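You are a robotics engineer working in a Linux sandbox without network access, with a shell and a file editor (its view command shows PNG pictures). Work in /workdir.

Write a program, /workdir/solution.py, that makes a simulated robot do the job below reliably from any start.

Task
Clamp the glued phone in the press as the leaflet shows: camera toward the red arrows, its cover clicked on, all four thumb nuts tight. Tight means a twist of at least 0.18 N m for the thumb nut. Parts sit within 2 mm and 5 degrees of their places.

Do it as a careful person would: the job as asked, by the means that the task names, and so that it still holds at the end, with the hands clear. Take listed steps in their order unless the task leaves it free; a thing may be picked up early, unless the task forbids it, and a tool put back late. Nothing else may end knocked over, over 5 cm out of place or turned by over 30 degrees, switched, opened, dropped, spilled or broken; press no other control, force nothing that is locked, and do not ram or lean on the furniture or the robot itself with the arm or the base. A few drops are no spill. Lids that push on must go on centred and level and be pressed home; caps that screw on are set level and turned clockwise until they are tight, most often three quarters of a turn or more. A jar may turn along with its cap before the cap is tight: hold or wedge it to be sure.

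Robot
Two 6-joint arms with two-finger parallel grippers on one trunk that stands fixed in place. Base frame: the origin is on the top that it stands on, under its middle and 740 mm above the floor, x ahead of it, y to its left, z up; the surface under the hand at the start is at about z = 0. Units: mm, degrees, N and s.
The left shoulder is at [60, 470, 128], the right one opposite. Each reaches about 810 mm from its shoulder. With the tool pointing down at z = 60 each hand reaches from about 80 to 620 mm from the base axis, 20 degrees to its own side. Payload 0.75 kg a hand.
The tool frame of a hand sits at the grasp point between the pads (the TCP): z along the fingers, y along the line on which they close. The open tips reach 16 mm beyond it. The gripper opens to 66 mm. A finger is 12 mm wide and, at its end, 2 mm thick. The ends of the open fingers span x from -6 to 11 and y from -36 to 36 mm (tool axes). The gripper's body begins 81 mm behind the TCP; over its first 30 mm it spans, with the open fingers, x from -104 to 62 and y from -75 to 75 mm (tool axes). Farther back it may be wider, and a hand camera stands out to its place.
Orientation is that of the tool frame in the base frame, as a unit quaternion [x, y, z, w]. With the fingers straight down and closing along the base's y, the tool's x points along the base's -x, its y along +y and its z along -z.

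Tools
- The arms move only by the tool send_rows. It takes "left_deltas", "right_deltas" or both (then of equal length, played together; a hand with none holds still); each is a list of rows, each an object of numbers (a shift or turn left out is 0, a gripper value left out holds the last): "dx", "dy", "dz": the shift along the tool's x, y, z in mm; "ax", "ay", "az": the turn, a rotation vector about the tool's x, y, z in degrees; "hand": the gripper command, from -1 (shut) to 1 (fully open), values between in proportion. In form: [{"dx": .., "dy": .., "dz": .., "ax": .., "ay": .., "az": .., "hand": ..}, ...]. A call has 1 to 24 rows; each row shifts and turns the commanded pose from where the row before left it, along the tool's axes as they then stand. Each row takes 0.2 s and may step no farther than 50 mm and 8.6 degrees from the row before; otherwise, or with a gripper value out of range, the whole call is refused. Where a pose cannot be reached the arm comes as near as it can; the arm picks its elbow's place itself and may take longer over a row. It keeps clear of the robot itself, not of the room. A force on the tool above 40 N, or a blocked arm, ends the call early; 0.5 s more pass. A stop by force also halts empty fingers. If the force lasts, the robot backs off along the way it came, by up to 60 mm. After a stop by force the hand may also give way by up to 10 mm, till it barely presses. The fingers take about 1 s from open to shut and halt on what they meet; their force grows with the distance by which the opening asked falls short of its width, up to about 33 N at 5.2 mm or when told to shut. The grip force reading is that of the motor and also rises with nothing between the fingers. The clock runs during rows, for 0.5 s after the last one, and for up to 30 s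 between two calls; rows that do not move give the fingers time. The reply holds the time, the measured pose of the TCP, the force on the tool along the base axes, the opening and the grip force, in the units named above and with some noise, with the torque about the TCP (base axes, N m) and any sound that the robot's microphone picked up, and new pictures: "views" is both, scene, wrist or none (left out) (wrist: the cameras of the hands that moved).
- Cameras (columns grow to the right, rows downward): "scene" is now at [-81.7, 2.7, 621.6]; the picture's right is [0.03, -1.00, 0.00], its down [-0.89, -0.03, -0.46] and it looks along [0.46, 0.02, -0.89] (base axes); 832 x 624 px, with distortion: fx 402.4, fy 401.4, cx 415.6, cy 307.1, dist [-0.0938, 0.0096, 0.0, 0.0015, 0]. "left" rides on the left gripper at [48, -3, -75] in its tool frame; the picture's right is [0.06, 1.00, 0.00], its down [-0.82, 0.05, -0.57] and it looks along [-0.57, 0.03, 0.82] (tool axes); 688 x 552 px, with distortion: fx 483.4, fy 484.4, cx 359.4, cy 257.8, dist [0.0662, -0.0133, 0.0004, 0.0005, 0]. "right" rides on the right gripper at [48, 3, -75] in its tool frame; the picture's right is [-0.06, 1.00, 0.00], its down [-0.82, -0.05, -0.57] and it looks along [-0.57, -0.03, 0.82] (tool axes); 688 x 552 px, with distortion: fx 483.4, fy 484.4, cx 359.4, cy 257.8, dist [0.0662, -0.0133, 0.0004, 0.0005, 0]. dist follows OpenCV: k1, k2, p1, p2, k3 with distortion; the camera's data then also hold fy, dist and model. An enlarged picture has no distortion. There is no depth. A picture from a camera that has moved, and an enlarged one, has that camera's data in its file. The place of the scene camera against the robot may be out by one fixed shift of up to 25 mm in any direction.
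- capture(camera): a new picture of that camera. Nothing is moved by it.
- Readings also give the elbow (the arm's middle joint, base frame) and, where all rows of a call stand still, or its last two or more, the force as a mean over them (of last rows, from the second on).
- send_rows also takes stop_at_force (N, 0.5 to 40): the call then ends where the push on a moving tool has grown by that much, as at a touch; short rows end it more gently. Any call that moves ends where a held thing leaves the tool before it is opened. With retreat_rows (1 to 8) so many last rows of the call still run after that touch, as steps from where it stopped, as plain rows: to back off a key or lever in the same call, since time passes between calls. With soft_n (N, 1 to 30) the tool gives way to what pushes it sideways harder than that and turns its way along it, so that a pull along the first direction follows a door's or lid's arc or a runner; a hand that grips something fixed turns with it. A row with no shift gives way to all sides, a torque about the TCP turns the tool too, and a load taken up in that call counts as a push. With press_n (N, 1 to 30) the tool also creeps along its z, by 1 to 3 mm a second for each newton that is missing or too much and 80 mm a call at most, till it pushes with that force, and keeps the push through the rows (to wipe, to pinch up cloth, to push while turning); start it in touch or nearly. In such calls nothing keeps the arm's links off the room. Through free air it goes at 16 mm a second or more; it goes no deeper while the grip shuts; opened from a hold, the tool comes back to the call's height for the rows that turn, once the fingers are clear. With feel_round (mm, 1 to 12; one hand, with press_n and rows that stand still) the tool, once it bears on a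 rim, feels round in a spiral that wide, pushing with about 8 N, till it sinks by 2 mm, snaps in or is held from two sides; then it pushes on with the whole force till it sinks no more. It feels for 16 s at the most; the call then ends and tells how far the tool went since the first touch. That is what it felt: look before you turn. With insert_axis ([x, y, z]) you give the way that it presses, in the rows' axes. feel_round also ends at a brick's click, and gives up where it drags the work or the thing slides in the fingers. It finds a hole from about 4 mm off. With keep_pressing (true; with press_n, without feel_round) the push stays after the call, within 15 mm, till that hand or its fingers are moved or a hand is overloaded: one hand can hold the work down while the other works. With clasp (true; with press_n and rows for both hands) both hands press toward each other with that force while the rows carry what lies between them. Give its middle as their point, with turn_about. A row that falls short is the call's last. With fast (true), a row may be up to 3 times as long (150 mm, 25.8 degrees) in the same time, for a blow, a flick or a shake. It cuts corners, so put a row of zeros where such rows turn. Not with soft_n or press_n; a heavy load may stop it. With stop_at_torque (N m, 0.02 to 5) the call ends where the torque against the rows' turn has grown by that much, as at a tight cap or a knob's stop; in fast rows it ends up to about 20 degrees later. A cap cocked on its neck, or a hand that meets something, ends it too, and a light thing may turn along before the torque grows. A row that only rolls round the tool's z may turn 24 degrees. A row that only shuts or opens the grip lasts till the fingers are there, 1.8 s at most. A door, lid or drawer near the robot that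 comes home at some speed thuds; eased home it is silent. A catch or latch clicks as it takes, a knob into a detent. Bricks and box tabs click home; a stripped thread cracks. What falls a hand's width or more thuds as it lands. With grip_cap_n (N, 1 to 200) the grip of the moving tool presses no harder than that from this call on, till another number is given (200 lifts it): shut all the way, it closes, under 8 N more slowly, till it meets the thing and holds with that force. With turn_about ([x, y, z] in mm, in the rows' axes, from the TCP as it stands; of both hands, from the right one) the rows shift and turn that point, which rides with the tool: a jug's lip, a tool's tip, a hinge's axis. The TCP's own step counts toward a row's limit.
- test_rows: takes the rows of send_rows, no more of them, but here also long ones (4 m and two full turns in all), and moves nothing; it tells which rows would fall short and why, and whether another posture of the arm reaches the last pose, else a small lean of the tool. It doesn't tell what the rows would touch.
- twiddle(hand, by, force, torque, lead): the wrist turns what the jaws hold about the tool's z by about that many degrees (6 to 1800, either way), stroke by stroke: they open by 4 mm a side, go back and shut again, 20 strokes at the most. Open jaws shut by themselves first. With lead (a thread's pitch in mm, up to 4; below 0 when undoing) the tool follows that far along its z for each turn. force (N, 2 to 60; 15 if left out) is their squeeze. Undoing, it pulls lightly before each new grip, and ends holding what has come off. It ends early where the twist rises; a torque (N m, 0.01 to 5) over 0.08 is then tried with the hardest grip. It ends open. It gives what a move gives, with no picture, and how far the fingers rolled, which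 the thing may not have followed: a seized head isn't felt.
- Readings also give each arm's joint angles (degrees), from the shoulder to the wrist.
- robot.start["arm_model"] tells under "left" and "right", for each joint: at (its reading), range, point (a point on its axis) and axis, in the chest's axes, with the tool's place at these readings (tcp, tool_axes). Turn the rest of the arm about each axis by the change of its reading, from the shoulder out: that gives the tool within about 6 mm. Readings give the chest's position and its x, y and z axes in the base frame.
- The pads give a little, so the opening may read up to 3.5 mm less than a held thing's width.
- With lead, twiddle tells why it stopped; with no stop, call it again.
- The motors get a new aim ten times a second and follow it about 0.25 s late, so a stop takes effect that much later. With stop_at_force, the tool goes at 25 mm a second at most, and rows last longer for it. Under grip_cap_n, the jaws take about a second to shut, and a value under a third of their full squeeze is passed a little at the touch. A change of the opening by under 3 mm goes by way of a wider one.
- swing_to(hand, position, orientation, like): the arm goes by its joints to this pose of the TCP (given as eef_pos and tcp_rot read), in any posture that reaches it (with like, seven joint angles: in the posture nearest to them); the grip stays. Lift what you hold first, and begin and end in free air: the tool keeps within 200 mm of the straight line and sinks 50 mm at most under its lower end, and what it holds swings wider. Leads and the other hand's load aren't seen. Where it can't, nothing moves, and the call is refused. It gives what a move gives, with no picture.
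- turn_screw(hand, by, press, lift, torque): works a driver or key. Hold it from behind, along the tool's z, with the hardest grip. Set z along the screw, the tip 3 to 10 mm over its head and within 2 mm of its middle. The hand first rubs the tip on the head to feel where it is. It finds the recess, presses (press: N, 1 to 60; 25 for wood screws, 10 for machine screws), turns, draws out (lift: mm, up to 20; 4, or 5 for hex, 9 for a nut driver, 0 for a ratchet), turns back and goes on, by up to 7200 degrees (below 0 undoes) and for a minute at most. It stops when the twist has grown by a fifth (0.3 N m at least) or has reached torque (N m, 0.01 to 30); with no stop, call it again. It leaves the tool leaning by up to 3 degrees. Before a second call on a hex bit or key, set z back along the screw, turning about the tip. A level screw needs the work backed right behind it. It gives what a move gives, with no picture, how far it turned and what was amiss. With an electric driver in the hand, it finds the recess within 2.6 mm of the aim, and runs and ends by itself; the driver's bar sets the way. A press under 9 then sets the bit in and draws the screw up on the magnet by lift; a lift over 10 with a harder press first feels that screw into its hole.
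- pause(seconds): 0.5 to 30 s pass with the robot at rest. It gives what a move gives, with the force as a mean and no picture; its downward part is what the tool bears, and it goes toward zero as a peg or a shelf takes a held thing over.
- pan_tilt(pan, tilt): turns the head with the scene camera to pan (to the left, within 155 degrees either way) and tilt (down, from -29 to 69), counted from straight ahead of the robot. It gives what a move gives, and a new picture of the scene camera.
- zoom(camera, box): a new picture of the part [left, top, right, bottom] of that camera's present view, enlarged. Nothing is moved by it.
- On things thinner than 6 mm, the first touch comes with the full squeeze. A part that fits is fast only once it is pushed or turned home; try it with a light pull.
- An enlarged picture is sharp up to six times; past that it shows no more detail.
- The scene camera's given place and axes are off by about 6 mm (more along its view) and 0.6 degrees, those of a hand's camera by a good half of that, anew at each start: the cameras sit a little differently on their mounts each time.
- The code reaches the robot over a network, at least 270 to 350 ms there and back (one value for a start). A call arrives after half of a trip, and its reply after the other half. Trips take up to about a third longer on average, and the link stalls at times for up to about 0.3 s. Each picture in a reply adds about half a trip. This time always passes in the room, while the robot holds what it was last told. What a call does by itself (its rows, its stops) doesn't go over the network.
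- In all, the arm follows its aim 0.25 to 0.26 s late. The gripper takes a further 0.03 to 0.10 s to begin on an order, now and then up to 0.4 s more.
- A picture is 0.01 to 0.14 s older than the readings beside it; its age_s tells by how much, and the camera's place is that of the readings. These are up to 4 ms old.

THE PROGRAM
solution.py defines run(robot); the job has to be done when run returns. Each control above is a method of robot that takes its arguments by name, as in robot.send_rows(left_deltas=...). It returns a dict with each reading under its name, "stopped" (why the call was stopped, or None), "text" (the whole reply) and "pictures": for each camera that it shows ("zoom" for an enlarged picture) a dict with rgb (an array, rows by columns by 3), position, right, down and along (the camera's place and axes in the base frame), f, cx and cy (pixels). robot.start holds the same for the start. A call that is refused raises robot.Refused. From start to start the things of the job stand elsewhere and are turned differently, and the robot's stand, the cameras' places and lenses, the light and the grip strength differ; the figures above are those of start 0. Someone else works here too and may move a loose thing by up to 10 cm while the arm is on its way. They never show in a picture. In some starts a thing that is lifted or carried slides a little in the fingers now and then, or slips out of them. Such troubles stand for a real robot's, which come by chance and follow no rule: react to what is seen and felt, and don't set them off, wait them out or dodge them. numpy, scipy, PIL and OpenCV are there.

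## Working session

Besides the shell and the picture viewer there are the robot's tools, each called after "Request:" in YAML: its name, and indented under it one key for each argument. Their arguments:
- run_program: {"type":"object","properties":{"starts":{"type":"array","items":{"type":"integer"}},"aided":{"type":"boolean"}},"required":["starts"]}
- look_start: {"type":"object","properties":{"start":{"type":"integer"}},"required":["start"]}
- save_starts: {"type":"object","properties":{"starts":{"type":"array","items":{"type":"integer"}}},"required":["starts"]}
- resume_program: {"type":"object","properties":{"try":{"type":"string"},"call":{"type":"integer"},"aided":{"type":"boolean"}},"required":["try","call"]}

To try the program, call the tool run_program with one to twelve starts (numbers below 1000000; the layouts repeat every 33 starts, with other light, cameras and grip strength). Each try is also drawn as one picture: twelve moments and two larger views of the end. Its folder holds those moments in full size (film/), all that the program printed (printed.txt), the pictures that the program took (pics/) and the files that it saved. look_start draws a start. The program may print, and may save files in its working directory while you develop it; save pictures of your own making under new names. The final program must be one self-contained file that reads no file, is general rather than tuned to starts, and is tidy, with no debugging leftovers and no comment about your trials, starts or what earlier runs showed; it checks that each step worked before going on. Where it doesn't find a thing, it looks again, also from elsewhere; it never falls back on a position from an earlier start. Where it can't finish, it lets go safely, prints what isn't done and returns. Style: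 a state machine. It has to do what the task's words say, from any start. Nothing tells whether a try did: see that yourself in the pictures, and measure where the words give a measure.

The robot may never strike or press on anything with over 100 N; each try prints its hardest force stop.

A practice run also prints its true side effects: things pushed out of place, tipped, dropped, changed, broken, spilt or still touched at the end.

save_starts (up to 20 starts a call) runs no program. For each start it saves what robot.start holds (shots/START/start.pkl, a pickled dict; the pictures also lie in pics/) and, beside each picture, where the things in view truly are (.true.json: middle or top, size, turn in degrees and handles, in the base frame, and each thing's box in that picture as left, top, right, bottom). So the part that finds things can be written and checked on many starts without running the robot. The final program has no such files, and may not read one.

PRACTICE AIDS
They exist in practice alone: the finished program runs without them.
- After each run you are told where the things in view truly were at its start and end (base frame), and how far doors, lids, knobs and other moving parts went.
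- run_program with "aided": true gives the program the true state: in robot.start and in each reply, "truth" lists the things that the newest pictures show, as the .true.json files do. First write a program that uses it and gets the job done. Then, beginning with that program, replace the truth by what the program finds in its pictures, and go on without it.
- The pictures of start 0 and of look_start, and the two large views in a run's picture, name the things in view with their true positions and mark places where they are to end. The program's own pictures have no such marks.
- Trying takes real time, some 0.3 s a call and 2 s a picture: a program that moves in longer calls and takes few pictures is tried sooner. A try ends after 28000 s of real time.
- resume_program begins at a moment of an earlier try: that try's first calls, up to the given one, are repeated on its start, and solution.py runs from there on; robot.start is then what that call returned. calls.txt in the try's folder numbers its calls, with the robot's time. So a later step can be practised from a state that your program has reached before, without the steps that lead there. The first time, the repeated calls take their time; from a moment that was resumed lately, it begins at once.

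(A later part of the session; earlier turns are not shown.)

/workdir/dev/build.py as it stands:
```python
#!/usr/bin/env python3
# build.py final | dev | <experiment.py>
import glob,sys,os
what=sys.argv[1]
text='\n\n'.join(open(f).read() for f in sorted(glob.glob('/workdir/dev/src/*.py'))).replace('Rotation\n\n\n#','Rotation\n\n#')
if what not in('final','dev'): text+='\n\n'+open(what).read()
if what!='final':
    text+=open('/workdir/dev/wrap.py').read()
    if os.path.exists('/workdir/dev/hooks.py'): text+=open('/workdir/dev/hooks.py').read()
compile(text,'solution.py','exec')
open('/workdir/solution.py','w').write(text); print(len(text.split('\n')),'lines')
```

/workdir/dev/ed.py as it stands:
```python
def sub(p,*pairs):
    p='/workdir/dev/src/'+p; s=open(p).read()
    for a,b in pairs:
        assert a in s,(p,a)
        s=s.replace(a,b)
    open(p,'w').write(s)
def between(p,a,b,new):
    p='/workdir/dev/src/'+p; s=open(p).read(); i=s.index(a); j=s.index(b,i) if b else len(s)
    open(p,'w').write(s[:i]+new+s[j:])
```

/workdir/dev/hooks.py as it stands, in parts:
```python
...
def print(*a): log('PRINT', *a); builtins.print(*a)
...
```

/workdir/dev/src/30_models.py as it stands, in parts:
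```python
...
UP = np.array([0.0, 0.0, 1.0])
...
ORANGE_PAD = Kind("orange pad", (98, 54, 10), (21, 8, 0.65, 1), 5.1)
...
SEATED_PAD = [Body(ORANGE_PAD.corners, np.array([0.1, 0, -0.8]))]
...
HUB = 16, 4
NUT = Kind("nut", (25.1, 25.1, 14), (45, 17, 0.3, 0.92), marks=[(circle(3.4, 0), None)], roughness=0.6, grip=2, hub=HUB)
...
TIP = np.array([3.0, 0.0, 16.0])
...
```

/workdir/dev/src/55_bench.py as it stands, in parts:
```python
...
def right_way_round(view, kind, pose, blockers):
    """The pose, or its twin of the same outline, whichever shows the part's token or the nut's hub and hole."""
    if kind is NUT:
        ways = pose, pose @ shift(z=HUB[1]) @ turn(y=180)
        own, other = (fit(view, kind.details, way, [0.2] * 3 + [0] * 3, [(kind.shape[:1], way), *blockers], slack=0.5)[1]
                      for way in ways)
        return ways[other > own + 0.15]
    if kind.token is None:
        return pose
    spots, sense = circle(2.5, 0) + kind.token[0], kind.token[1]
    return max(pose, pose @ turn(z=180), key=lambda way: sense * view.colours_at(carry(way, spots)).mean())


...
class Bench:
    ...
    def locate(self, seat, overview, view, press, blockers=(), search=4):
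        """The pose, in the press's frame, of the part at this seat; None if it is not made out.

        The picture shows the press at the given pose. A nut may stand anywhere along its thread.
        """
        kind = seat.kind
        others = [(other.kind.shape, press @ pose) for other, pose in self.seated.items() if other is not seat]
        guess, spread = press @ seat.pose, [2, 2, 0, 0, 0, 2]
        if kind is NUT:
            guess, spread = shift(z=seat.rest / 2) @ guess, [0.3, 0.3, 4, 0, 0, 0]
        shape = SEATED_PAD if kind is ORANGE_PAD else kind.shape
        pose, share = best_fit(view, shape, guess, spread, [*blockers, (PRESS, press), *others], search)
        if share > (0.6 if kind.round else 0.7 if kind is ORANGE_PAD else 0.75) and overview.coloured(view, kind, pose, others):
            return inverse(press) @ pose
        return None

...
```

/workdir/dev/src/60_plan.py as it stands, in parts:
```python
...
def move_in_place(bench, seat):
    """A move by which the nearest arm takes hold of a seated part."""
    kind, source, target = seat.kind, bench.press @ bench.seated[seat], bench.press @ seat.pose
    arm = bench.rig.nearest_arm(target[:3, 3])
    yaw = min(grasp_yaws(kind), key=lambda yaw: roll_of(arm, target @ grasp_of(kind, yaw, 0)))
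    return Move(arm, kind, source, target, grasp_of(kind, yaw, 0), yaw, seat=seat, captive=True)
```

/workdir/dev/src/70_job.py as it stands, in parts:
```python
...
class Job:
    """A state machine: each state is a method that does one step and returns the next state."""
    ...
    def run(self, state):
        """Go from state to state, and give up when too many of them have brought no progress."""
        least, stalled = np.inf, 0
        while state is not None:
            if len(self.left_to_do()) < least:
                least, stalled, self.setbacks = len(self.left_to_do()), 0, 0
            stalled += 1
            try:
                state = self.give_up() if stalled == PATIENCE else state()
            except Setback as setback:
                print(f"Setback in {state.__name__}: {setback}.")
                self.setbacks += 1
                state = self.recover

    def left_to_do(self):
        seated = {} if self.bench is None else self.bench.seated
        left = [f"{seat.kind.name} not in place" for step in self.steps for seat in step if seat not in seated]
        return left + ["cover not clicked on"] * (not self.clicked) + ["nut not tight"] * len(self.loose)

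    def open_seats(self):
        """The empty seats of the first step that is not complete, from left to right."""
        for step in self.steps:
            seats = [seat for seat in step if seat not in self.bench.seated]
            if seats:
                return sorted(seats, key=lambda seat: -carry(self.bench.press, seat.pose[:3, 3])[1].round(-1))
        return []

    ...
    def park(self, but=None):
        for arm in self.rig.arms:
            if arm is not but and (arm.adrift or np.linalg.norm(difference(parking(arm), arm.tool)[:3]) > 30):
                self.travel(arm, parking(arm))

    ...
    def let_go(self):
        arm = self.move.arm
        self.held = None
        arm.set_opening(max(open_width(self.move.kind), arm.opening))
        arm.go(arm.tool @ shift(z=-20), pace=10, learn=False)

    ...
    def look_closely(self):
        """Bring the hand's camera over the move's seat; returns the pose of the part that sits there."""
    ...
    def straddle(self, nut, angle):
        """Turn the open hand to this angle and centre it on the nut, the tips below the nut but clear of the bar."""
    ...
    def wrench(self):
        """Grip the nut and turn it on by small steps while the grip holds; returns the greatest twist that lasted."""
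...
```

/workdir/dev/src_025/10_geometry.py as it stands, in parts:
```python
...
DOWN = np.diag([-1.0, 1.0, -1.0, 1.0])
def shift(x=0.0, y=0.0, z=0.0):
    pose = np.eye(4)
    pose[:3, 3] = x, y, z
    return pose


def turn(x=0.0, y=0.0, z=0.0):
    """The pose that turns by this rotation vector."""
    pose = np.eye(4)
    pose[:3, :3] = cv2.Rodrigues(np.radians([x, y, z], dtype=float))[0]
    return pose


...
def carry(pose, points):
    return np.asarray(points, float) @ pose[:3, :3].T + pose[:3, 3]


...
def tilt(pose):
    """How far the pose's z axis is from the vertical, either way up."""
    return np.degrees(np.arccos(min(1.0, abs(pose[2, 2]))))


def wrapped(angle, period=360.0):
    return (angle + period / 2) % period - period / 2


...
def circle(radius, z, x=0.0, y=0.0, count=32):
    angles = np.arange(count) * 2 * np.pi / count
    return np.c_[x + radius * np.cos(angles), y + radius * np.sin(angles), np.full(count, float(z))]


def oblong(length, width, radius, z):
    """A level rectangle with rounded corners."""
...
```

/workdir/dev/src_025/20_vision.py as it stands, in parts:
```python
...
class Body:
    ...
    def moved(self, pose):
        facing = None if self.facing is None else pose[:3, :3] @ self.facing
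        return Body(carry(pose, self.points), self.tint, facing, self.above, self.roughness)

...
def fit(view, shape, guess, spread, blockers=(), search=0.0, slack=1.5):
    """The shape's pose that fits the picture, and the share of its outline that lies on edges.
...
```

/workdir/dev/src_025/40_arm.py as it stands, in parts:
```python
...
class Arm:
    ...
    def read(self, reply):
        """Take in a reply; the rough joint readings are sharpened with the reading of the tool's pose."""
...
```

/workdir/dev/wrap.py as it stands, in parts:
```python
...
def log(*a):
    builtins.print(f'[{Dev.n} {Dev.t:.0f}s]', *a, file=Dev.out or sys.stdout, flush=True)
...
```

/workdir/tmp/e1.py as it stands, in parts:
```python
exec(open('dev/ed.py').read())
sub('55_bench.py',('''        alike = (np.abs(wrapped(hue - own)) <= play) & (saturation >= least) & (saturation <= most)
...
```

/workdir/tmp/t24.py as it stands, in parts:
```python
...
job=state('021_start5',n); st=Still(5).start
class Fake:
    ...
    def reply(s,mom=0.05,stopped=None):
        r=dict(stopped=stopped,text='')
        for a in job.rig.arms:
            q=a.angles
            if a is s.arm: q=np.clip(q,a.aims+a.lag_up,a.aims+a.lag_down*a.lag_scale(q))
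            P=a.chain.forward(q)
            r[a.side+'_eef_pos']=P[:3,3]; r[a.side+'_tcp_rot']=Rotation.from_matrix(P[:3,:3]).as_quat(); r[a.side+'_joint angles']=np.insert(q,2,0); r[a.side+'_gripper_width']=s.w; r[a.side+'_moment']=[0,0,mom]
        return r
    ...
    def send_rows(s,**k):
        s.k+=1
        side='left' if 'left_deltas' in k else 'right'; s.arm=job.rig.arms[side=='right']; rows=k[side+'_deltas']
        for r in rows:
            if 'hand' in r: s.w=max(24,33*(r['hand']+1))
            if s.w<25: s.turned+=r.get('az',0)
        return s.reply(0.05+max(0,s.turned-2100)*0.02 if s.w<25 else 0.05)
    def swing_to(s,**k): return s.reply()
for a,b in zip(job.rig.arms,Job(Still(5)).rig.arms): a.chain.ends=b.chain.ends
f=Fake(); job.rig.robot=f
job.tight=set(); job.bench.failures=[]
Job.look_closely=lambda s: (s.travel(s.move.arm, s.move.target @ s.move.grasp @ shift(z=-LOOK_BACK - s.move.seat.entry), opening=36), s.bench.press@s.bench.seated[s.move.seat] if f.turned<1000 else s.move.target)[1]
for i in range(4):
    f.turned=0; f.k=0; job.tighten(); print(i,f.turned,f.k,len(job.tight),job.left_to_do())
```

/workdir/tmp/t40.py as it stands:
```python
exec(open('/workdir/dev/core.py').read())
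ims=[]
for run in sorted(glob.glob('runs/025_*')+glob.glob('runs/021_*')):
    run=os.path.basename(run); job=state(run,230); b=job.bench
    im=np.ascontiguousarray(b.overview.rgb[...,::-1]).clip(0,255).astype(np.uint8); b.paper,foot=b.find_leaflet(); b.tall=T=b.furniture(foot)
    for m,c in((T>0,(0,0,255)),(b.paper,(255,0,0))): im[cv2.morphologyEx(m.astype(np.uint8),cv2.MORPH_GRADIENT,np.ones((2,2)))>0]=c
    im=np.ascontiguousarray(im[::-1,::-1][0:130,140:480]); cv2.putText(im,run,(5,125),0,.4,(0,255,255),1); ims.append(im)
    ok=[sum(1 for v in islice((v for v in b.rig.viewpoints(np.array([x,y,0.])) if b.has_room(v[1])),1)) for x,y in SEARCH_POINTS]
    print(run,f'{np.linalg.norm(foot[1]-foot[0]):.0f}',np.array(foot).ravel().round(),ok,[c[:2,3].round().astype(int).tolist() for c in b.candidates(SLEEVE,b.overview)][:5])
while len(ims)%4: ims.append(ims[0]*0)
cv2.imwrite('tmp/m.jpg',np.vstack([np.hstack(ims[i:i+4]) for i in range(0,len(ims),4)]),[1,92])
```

View /workdir/tmp/m.jpg

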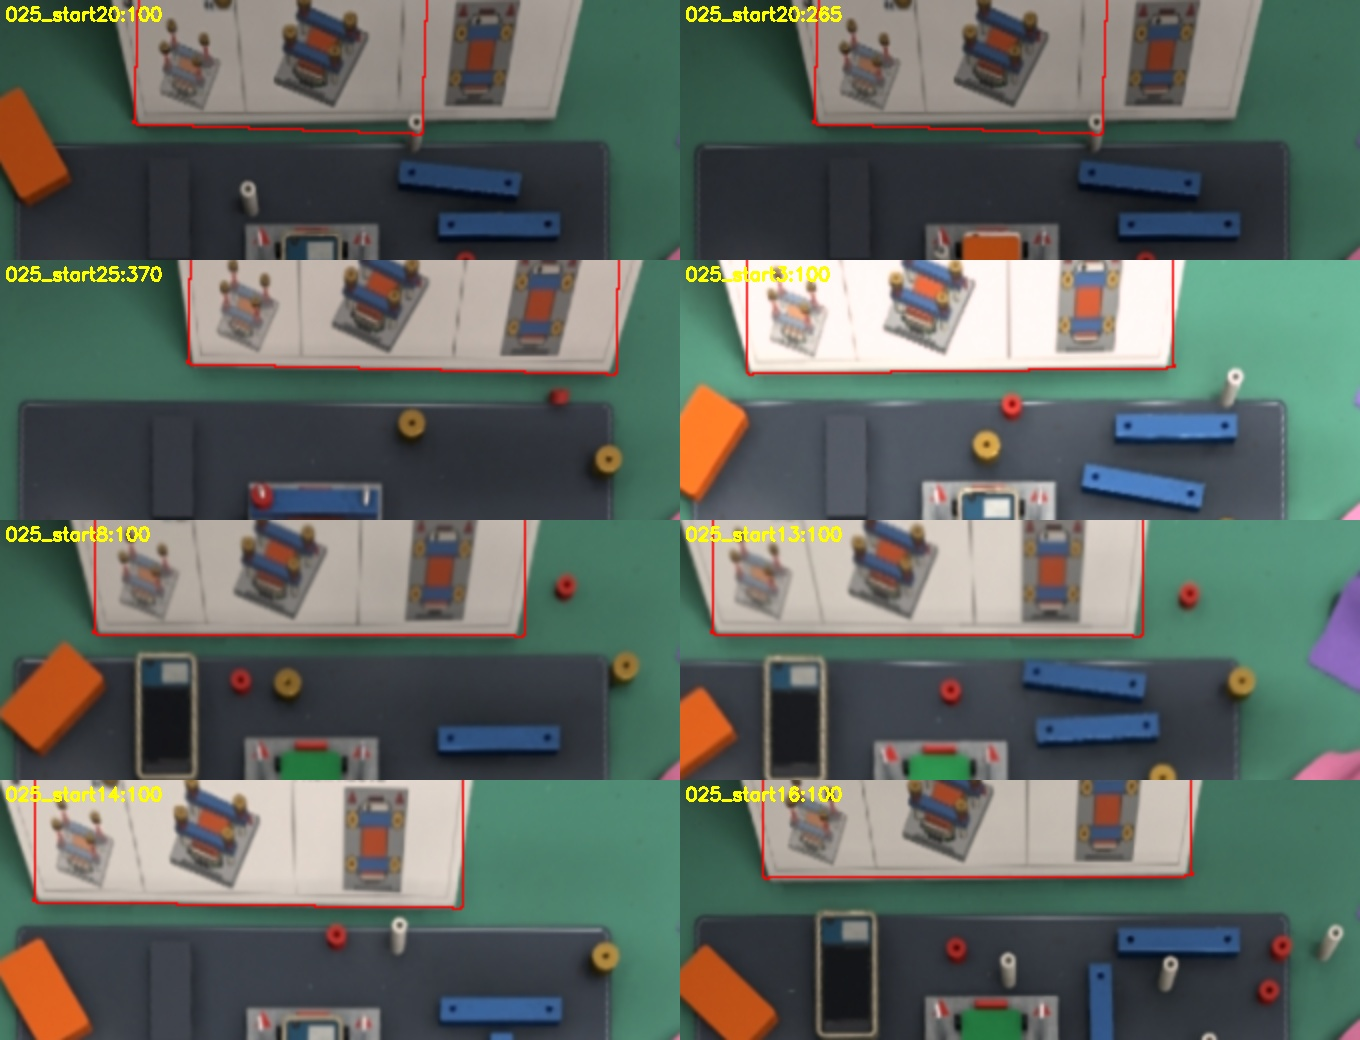

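```bash
cd /workdir; sed -i 's/job=state(run,230); b=job.bench/job=state(run,230); b=job.bench; b.undisturbed=b.overview.rgb/' tmp/t40.py; python3 tmp/t40.py
```

```text
021_start0 417 [ 496.00 -248.00  520.00  168.00] [1, 1, 1, 1, 1, 1, 1, 1, 1, 1] [[185, -217], [656, 181], [54, 18], [377, -429], [58, -2]]
021_start10 418 [ 492.00 -226.00  506.00  192.00] [1, 1, 1, 1, 1, 1, 1, 1, 1, 1] [[313, -203], [279, -460], [291, -446], [375, -375], [349, -468]]
021_start12 418 [ 502.00 -128.00  508.00  290.00] [1, 1, 1, 1, 1, 1, 1, 1, 1, 1] [[287, -150], [58, 12], [58, -8], [291, -413], [384, -309]]
021_start18 416 [ 496.00 -202.00  510.00  214.00] [1, 1, 1, 1, 1, 1, 1, 1, 1, 1] [[192, 49], [380, -247], [364, -239], [297, -445], [283, -463]]
021_start24 416 [ 510.00 -240.00  498.00  176.00] [1, 1, 1, 1, 1, 1, 1, 1, 1, 1] [[281, -97], [161, -181], [293, -264], [60, -2], [309, -443]]
021_start28 414 [ 502.00 -194.00  492.00  220.00] [1, 1, 1, 1, 1, 1, 1, 1, 1, 1] [[301, -260], [351, -468], [291, -445], [277, -460], [185, -160]]
021_start4 414 [ 492.00 -232.00  494.00  182.00] [1, 1, 1, 1, 1, 1, 1, 1, 1, 1] [[244, -257], [202, -259], [159, -355], [185, -207], [334, 51]]
021_start5 416 [ 506.00 -156.00  510.00  260.00] [1, 1, 1, 1, 1, 1, 1, 1, 1, 1] [[219, -345], [56, 18], [301, -441], [56, -14], [289, -459]]
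025_start13 418 [ 504.00 -116.00  506.00  302.00] [1, 1, 1, 1, 1, 1, 1, 1, 1, 1] [[225, -307], [291, -215], [56, 18], [58, 0], [303, -393]]
025_start14 416 [ 496.00 -118.00  498.00  298.00] [1, 1, 1, 1, 1, 1, 1, 1, 1, 1] [[256, -255], [281, -462], [295, -445], [380, -397], [351, -466]]
025_start16 414 [ 524.00 -166.00  520.00  248.00] [1, 1, 1, 1, 1, 1, 1, 1, 1, 1] [[458, -311], [348, -188], [640, 277], [62, 6], [62, -12]]
025_start17 416 [ 498.00 -184.00  510.00  232.00] [1, 1, 1, 1, 1, 1, 1, 1, 1, 1] [[415, -263], [398, -259], [297, -445], [283, -460], [378, -363]]
025_start18 416 [ 498.00 -204.00  510.00  212.00] [1, 1, 1, 1, 1, 1, 1, 1, 1, 1] [[295, -447], [283, -463], [378, -373], [382, -403], [243, -301]]
025_start20 416 [ 500.00 -216.00  496.00  200.00] [1, 1, 1, 1, 1, 1, 1, 1, 1, 1] [[480, -79], [91, -112], [299, -445], [287, -460], [465, -45]]
025_start22 418 [ 512.00 -146.00  514.00  272.00] [1, 1, 1, 1, 1, 1, 1, 1, 1, 1] [[269, -213], [193, -16], [56, 16], [293, -411], [303, -393]]
025_start25 418 [ 508.00 -272.00  514.00  146.00] [1, 1, 1, 1, 1, 1, 1, 1, 1, 1] [[275, -247], [654, 159], [54, -20], [58, 2], [297, -449]]
025_start29 416 [ 506.00 -178.00  506.00  238.00] [1, 1, 1, 1, 1, 1, 1, 1, 1, 1] [[147, -335], [133, -247], [54, -20], [58, 0], [299, -447]]
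025_start3 414 [ 512.00 -148.00  506.00  266.00] [1, 1, 1, 1, 1, 1, 1, 1, 1, 1] [[189, -301], [36, -153], [56, 18], [289, -456], [301, -441]]
025_start30 414 [ 500.00 -202.00  518.00  212.00] [1, 1, 1, 1, 1, 1, 1, 1, 1, 1] [[464, -285], [656, 239], [56, -18], [638, 237], [297, -451]]
025_start8 418 [ 504.00 -178.00  506.00  240.00] [1, 1, 1, 1, 1, 1, 1, 1, 1, 1] [[149, -163], [87, -269], [60, 12], [60, -12], [40, -42]]
```

View /workdir/tmp/m.jpg

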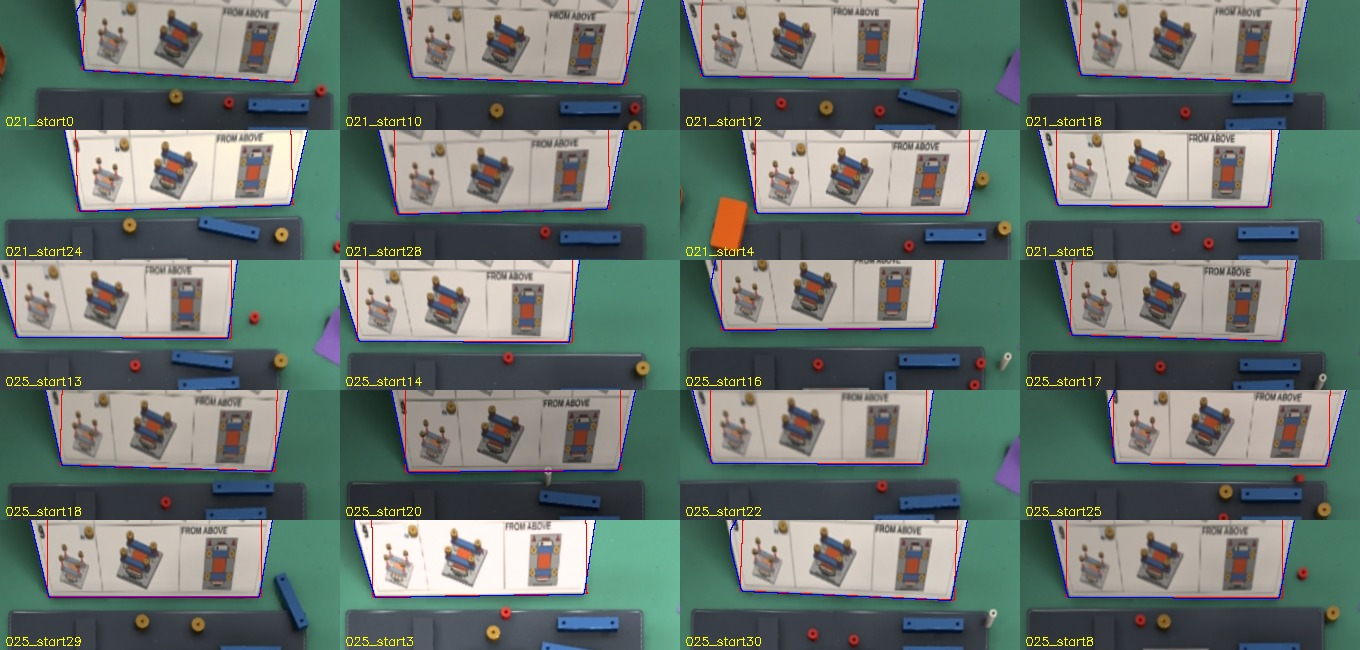

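```bash
cd /workdir; python3 - <<'E'
exec(open('dev/ed.py').read())
sub('70_job.py',('''            except Setback as setback:
                print(f"Setback in''','''            except (Setback, np.linalg.LinAlgError, cv2.error) as setback:
                print(f"Setback in'''))
E
awk 'length>120{print FILENAME": "FNR": "$0}' dev/src/*.py
```

```text
dev/src/30_models.py: 128:         points += [(x, side * (y + opening / 2), z) for x, y, side in product(np.linspace(x0, x1, 4), (y0, y1), (1, -1))]
dev/src/55_bench.py: 129:         own, other = (fit(view, kind.details, way, [0.2] * 3 + [0] * 3, [(kind.shape[:1], way), *blockers], slack=0.5)[1]
dev/src/55_bench.py: 257:             return circle(kind.width / 2 + by, 0) if kind.round else oblong(kind.length + 2 * by, kind.width + 2 * by, 1, 0)
dev/src/55_bench.py: 346:         if share > (0.6 if kind.round else 0.7 if kind is ORANGE_PAD else 0.75) and overview.coloured(view, kind, pose, others):
dev/src/60_plan.py: 25:     return turn(z=yaw) @ shift(-kind.off_centre, 0, height) @ turn(y=lean) @ DOWN @ shift(*((deeper - short) * UP - TIP))
dev/src/70_job.py: 118:         if share < (0.55 if kind.round else 0.75) or kind is NUT and right_way_round(view, kind, pose, blockers) is not pose:
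```

```bash
cd /workdir; python3 - <<'E'
exec(open('dev/ed.py').read())
sub('30_models.py',('''        points += [(x, side * (y + opening / 2), z) for x, y, side in product(np.linspace(x0, x1, 4), (y0, y1), (1, -1))]
''','''        for x, y, side in product(np.linspace(x0, x1, 4), (y0, y1), (1, -1)):
            points.append((x, side * (y + opening / 2), z))
'''))
sub('55_bench.py',('''        ways = pose, pose @ shift(z=HUB[1]) @ turn(y=180)
        own, other = (fit(view, kind.details, way, [0.2] * 3 + [0] * 3, [(kind.shape[:1], way), *blockers], slack=0.5)[1]
                      for way in ways)
''','''        ways, spread = (pose, pose @ shift(z=HUB[1]) @ turn(y=180)), [0.2, 0.2, 0.2, 0, 0, 0]
        own, other = (fit(view, kind.details, way, spread, [(kind.shape[:1], way), *blockers], slack=0.5)[1]
                      for way in ways)
'''),
('''            return circle(kind.width / 2 + by, 0) if kind.round else oblong(kind.length + 2 * by, kind.width + 2 * by, 1, 0)
''','''            length, width = kind.length + 2 * by, kind.width + 2 * by
            return circle(width / 2, 0) if kind.round else oblong(length, width, 1, 0)
'''),
('''        guess, spread = press @ seat.pose, [2, 2, 0, 0, 0, 2]
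''','''        guess, spread = press @ seat.pose, [2, 2, 0, 0, 0, 2]
        shape, least = (SEATED_PAD, 0.7) if kind is ORANGE_PAD else (kind.shape, 0.6 if kind.round else 0.75)
'''),
('''        shape = SEATED_PAD if kind is ORANGE_PAD else kind.shape
''',''),
('if share > (0.6 if kind.round else 0.7 if kind is ORANGE_PAD else 0.75) and overview','if share > least and overview'))
sub('60_plan.py',('''    return turn(z=yaw) @ shift(-kind.off_centre, 0, height) @ turn(y=lean) @ DOWN @ shift(*((deeper - short) * UP - TIP))
''','''    tips = turn(z=yaw) @ shift(-kind.off_centre, 0, height) @ turn(y=lean) @ DOWN @ shift(z=deeper - short)
    return tips @ shift(*-TIP)
'''))
sub('70_job.py',('''        if share < (0.55 if kind.round else 0.75) or kind is NUT and right_way_round(view, kind, pose, blockers) is not pose:
''','''        flipped = kind is NUT and right_way_round(view, kind, pose, blockers) is not pose
        if share < (0.55 if kind.round else 0.75) or flipped:
'''))
E
awk 'length>120{print FILENAME": "FNR": "$0}' dev/src/*.py
python3 - <<'E'
s=open('/workdir/tmp/t24.py').read()
s=s.replace("job.tight=set();","job.loose=list(job.steps[-1]); job.flats=None;")
s=s.replace("            if s.w<25: s.turned+=r.get('az',0)\n","            if s.w<25: s.turned+=r.get('az',0)\n            if 'stop_at_torque' in k and s.turned>2100: return s.reply(0.1,'torque')\n")
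s=s[:s.index('for i in range(4)')]+'''for i in range(4):
    f.turned=0; f.k=0; st_=job.run_down; seq=[]
    while st_.__name__!='survey': seq.append(st_.__name__); st_=st_()
    print(i,seq,round(f.turned),f.k,job.left_to_do())
'''
open('/workdir/tmp/t24.py','w').write(s)
E
python3 tmp/t24.py 496; timeout 500 python3 tmp/t12.py 4 15 21 | cut -c1-600
```

```text
0 ['run_down', 'draw_up'] 2119 35 ['nut not tight', 'nut not tight', 'nut not tight']
1 ['run_down', 'draw_up'] 2119 35 ['nut not tight', 'nut not tight']
2 ['run_down', 'draw_up'] 2119 35 ['nut not tight']
3 ['run_down', 'draw_up'] 2119 35 []
4 press y -25.0  green pad: l c2.1 l0;  phone: l c2.4 l0;  cover: l c2.4 l0;  orange pad: l c2.6 l0;  sleeve: r c2.5 l0; r c3.8 l12; r c3.3 l12; rR[140 -20] c4.0 l35;  bar: r c0.8 l0; r c0.6 l0;  ring: lR[140 -20] c0.8 l0 t21; l c2.0 l12; r c0.3 l0; r c0.1 l0;  nut: r c1.0 l0; rR[130 -10] c4.1 l35;
15 press y 25.0  green pad: l c1.1 l0;  phone: l c1.1 l0;  cover: l c1.1 l0;  orange pad: l c1.3 l0 t10;  sleeve: r c4.1 l12; rR[120 -80] c6.7 l45 t89; r c2.2 l0; r c1.6 l0;  bar: r c2.1 l12; r c0.9 l0;  ring: l c1.8 l12; l c0.4 l0; r c0.7 l0; r c0.1 l0;  nut: l c0.2 l0; rR[150  20] c0.0 l0;
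21 press y 75.0  green pad: l c0.9 l0;  phone: l c0.9 l0;  cover: l c0.9 l0;  orange pad: l c1.0 l0;  sleeve: l c1.6 l0; rR[160 -30] c0.3 l0; r c3.4 l12; rR[160 -30] c2.9 l24;  bar: r c3.8 l24; r c2.6 l12;  ring: l c0.1 l0; lR[150 -40] c1.9 l12 t31; r c1.9 l12; r c0.9 l0;  nut: rR[150 -40] c0.8 l0; rR[150 -40] c0.0 l0;
```

```bash
cd /workdir; cat > dev/x8.py <<'E'

# ---- experiment: stand the last nut on its head in some starts; re-measure all nuts at the end
class X: invert = 0; flip = False; own = None
_run0 = run
def run(robot):
    X.flip = int(abs(robot.start['left_eef_pos'][0]) * 10) % 3 == 0
    log('EXPERIMENT', X.flip)
    _run0(robot)
def _invert(on):
    if on:
        T = shift(z=HUB[1]) @ turn(y=180); X.own = NUT.shape, NUT.details, NUT.corners
        NUT.shape, NUT.details, NUT.corners = [b.moved(T) for b in NUT.shape], [b.moved(T) for b in NUT.details], carry(T, NUT.corners)
    elif X.own: NUT.shape, NUT.details, NUT.corners = X.own; X.own = None
    X.invert = 2 * on; log('INVERT', on)
_choose = Job.choose
def _ch(s, overview):
    seats = s.open_seats()
    if X.flip and seats[0].kind is NUT and len(seats) == 4: X.flip = False; _invert(True)
    if X.invert and s.setbacks > 1: _invert(False)
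    ok = _choose(s, overview)
    if X.invert and (not ok or s.move.seat is not None):
        _invert(False); ok = _choose(s, overview)
    return ok
Job.choose = _ch
_sd = Job.set_down
def set_down(s):
    r = _sd(s)
    if s.move.kind is NUT and X.invert and tilt(s.move.target) < 5: _invert(False)
    return r
Job.set_down = set_down
_fin = Job.finish
def finish(s):
    _fin(s)
    if s.loose: return
    for seat in s.steps[-1]:
        try:
            log('VERIFY'); s.move = move_in_place(s.bench, seat); nut = s.look_closely()[:3, 3]; angle = 0; T = [0]
            while len(T) < 4 and max(T) < 0.3:
                s.straddle(nut, wrapped(angle, 180)); T.append(s.wrench()); angle = s.move.arm.rolled + 10
            s.let_go(); s.look_closely(); log('VERIFIED', np.array(T))
        except Setback as e: log('VERIFY failed', e); s.let_go()
    s.park()
Job.finish = finish
E
cp -r dev/src dev/src_026; python3 dev/build.py dev/x8.py
```

```text
2121 lines
```

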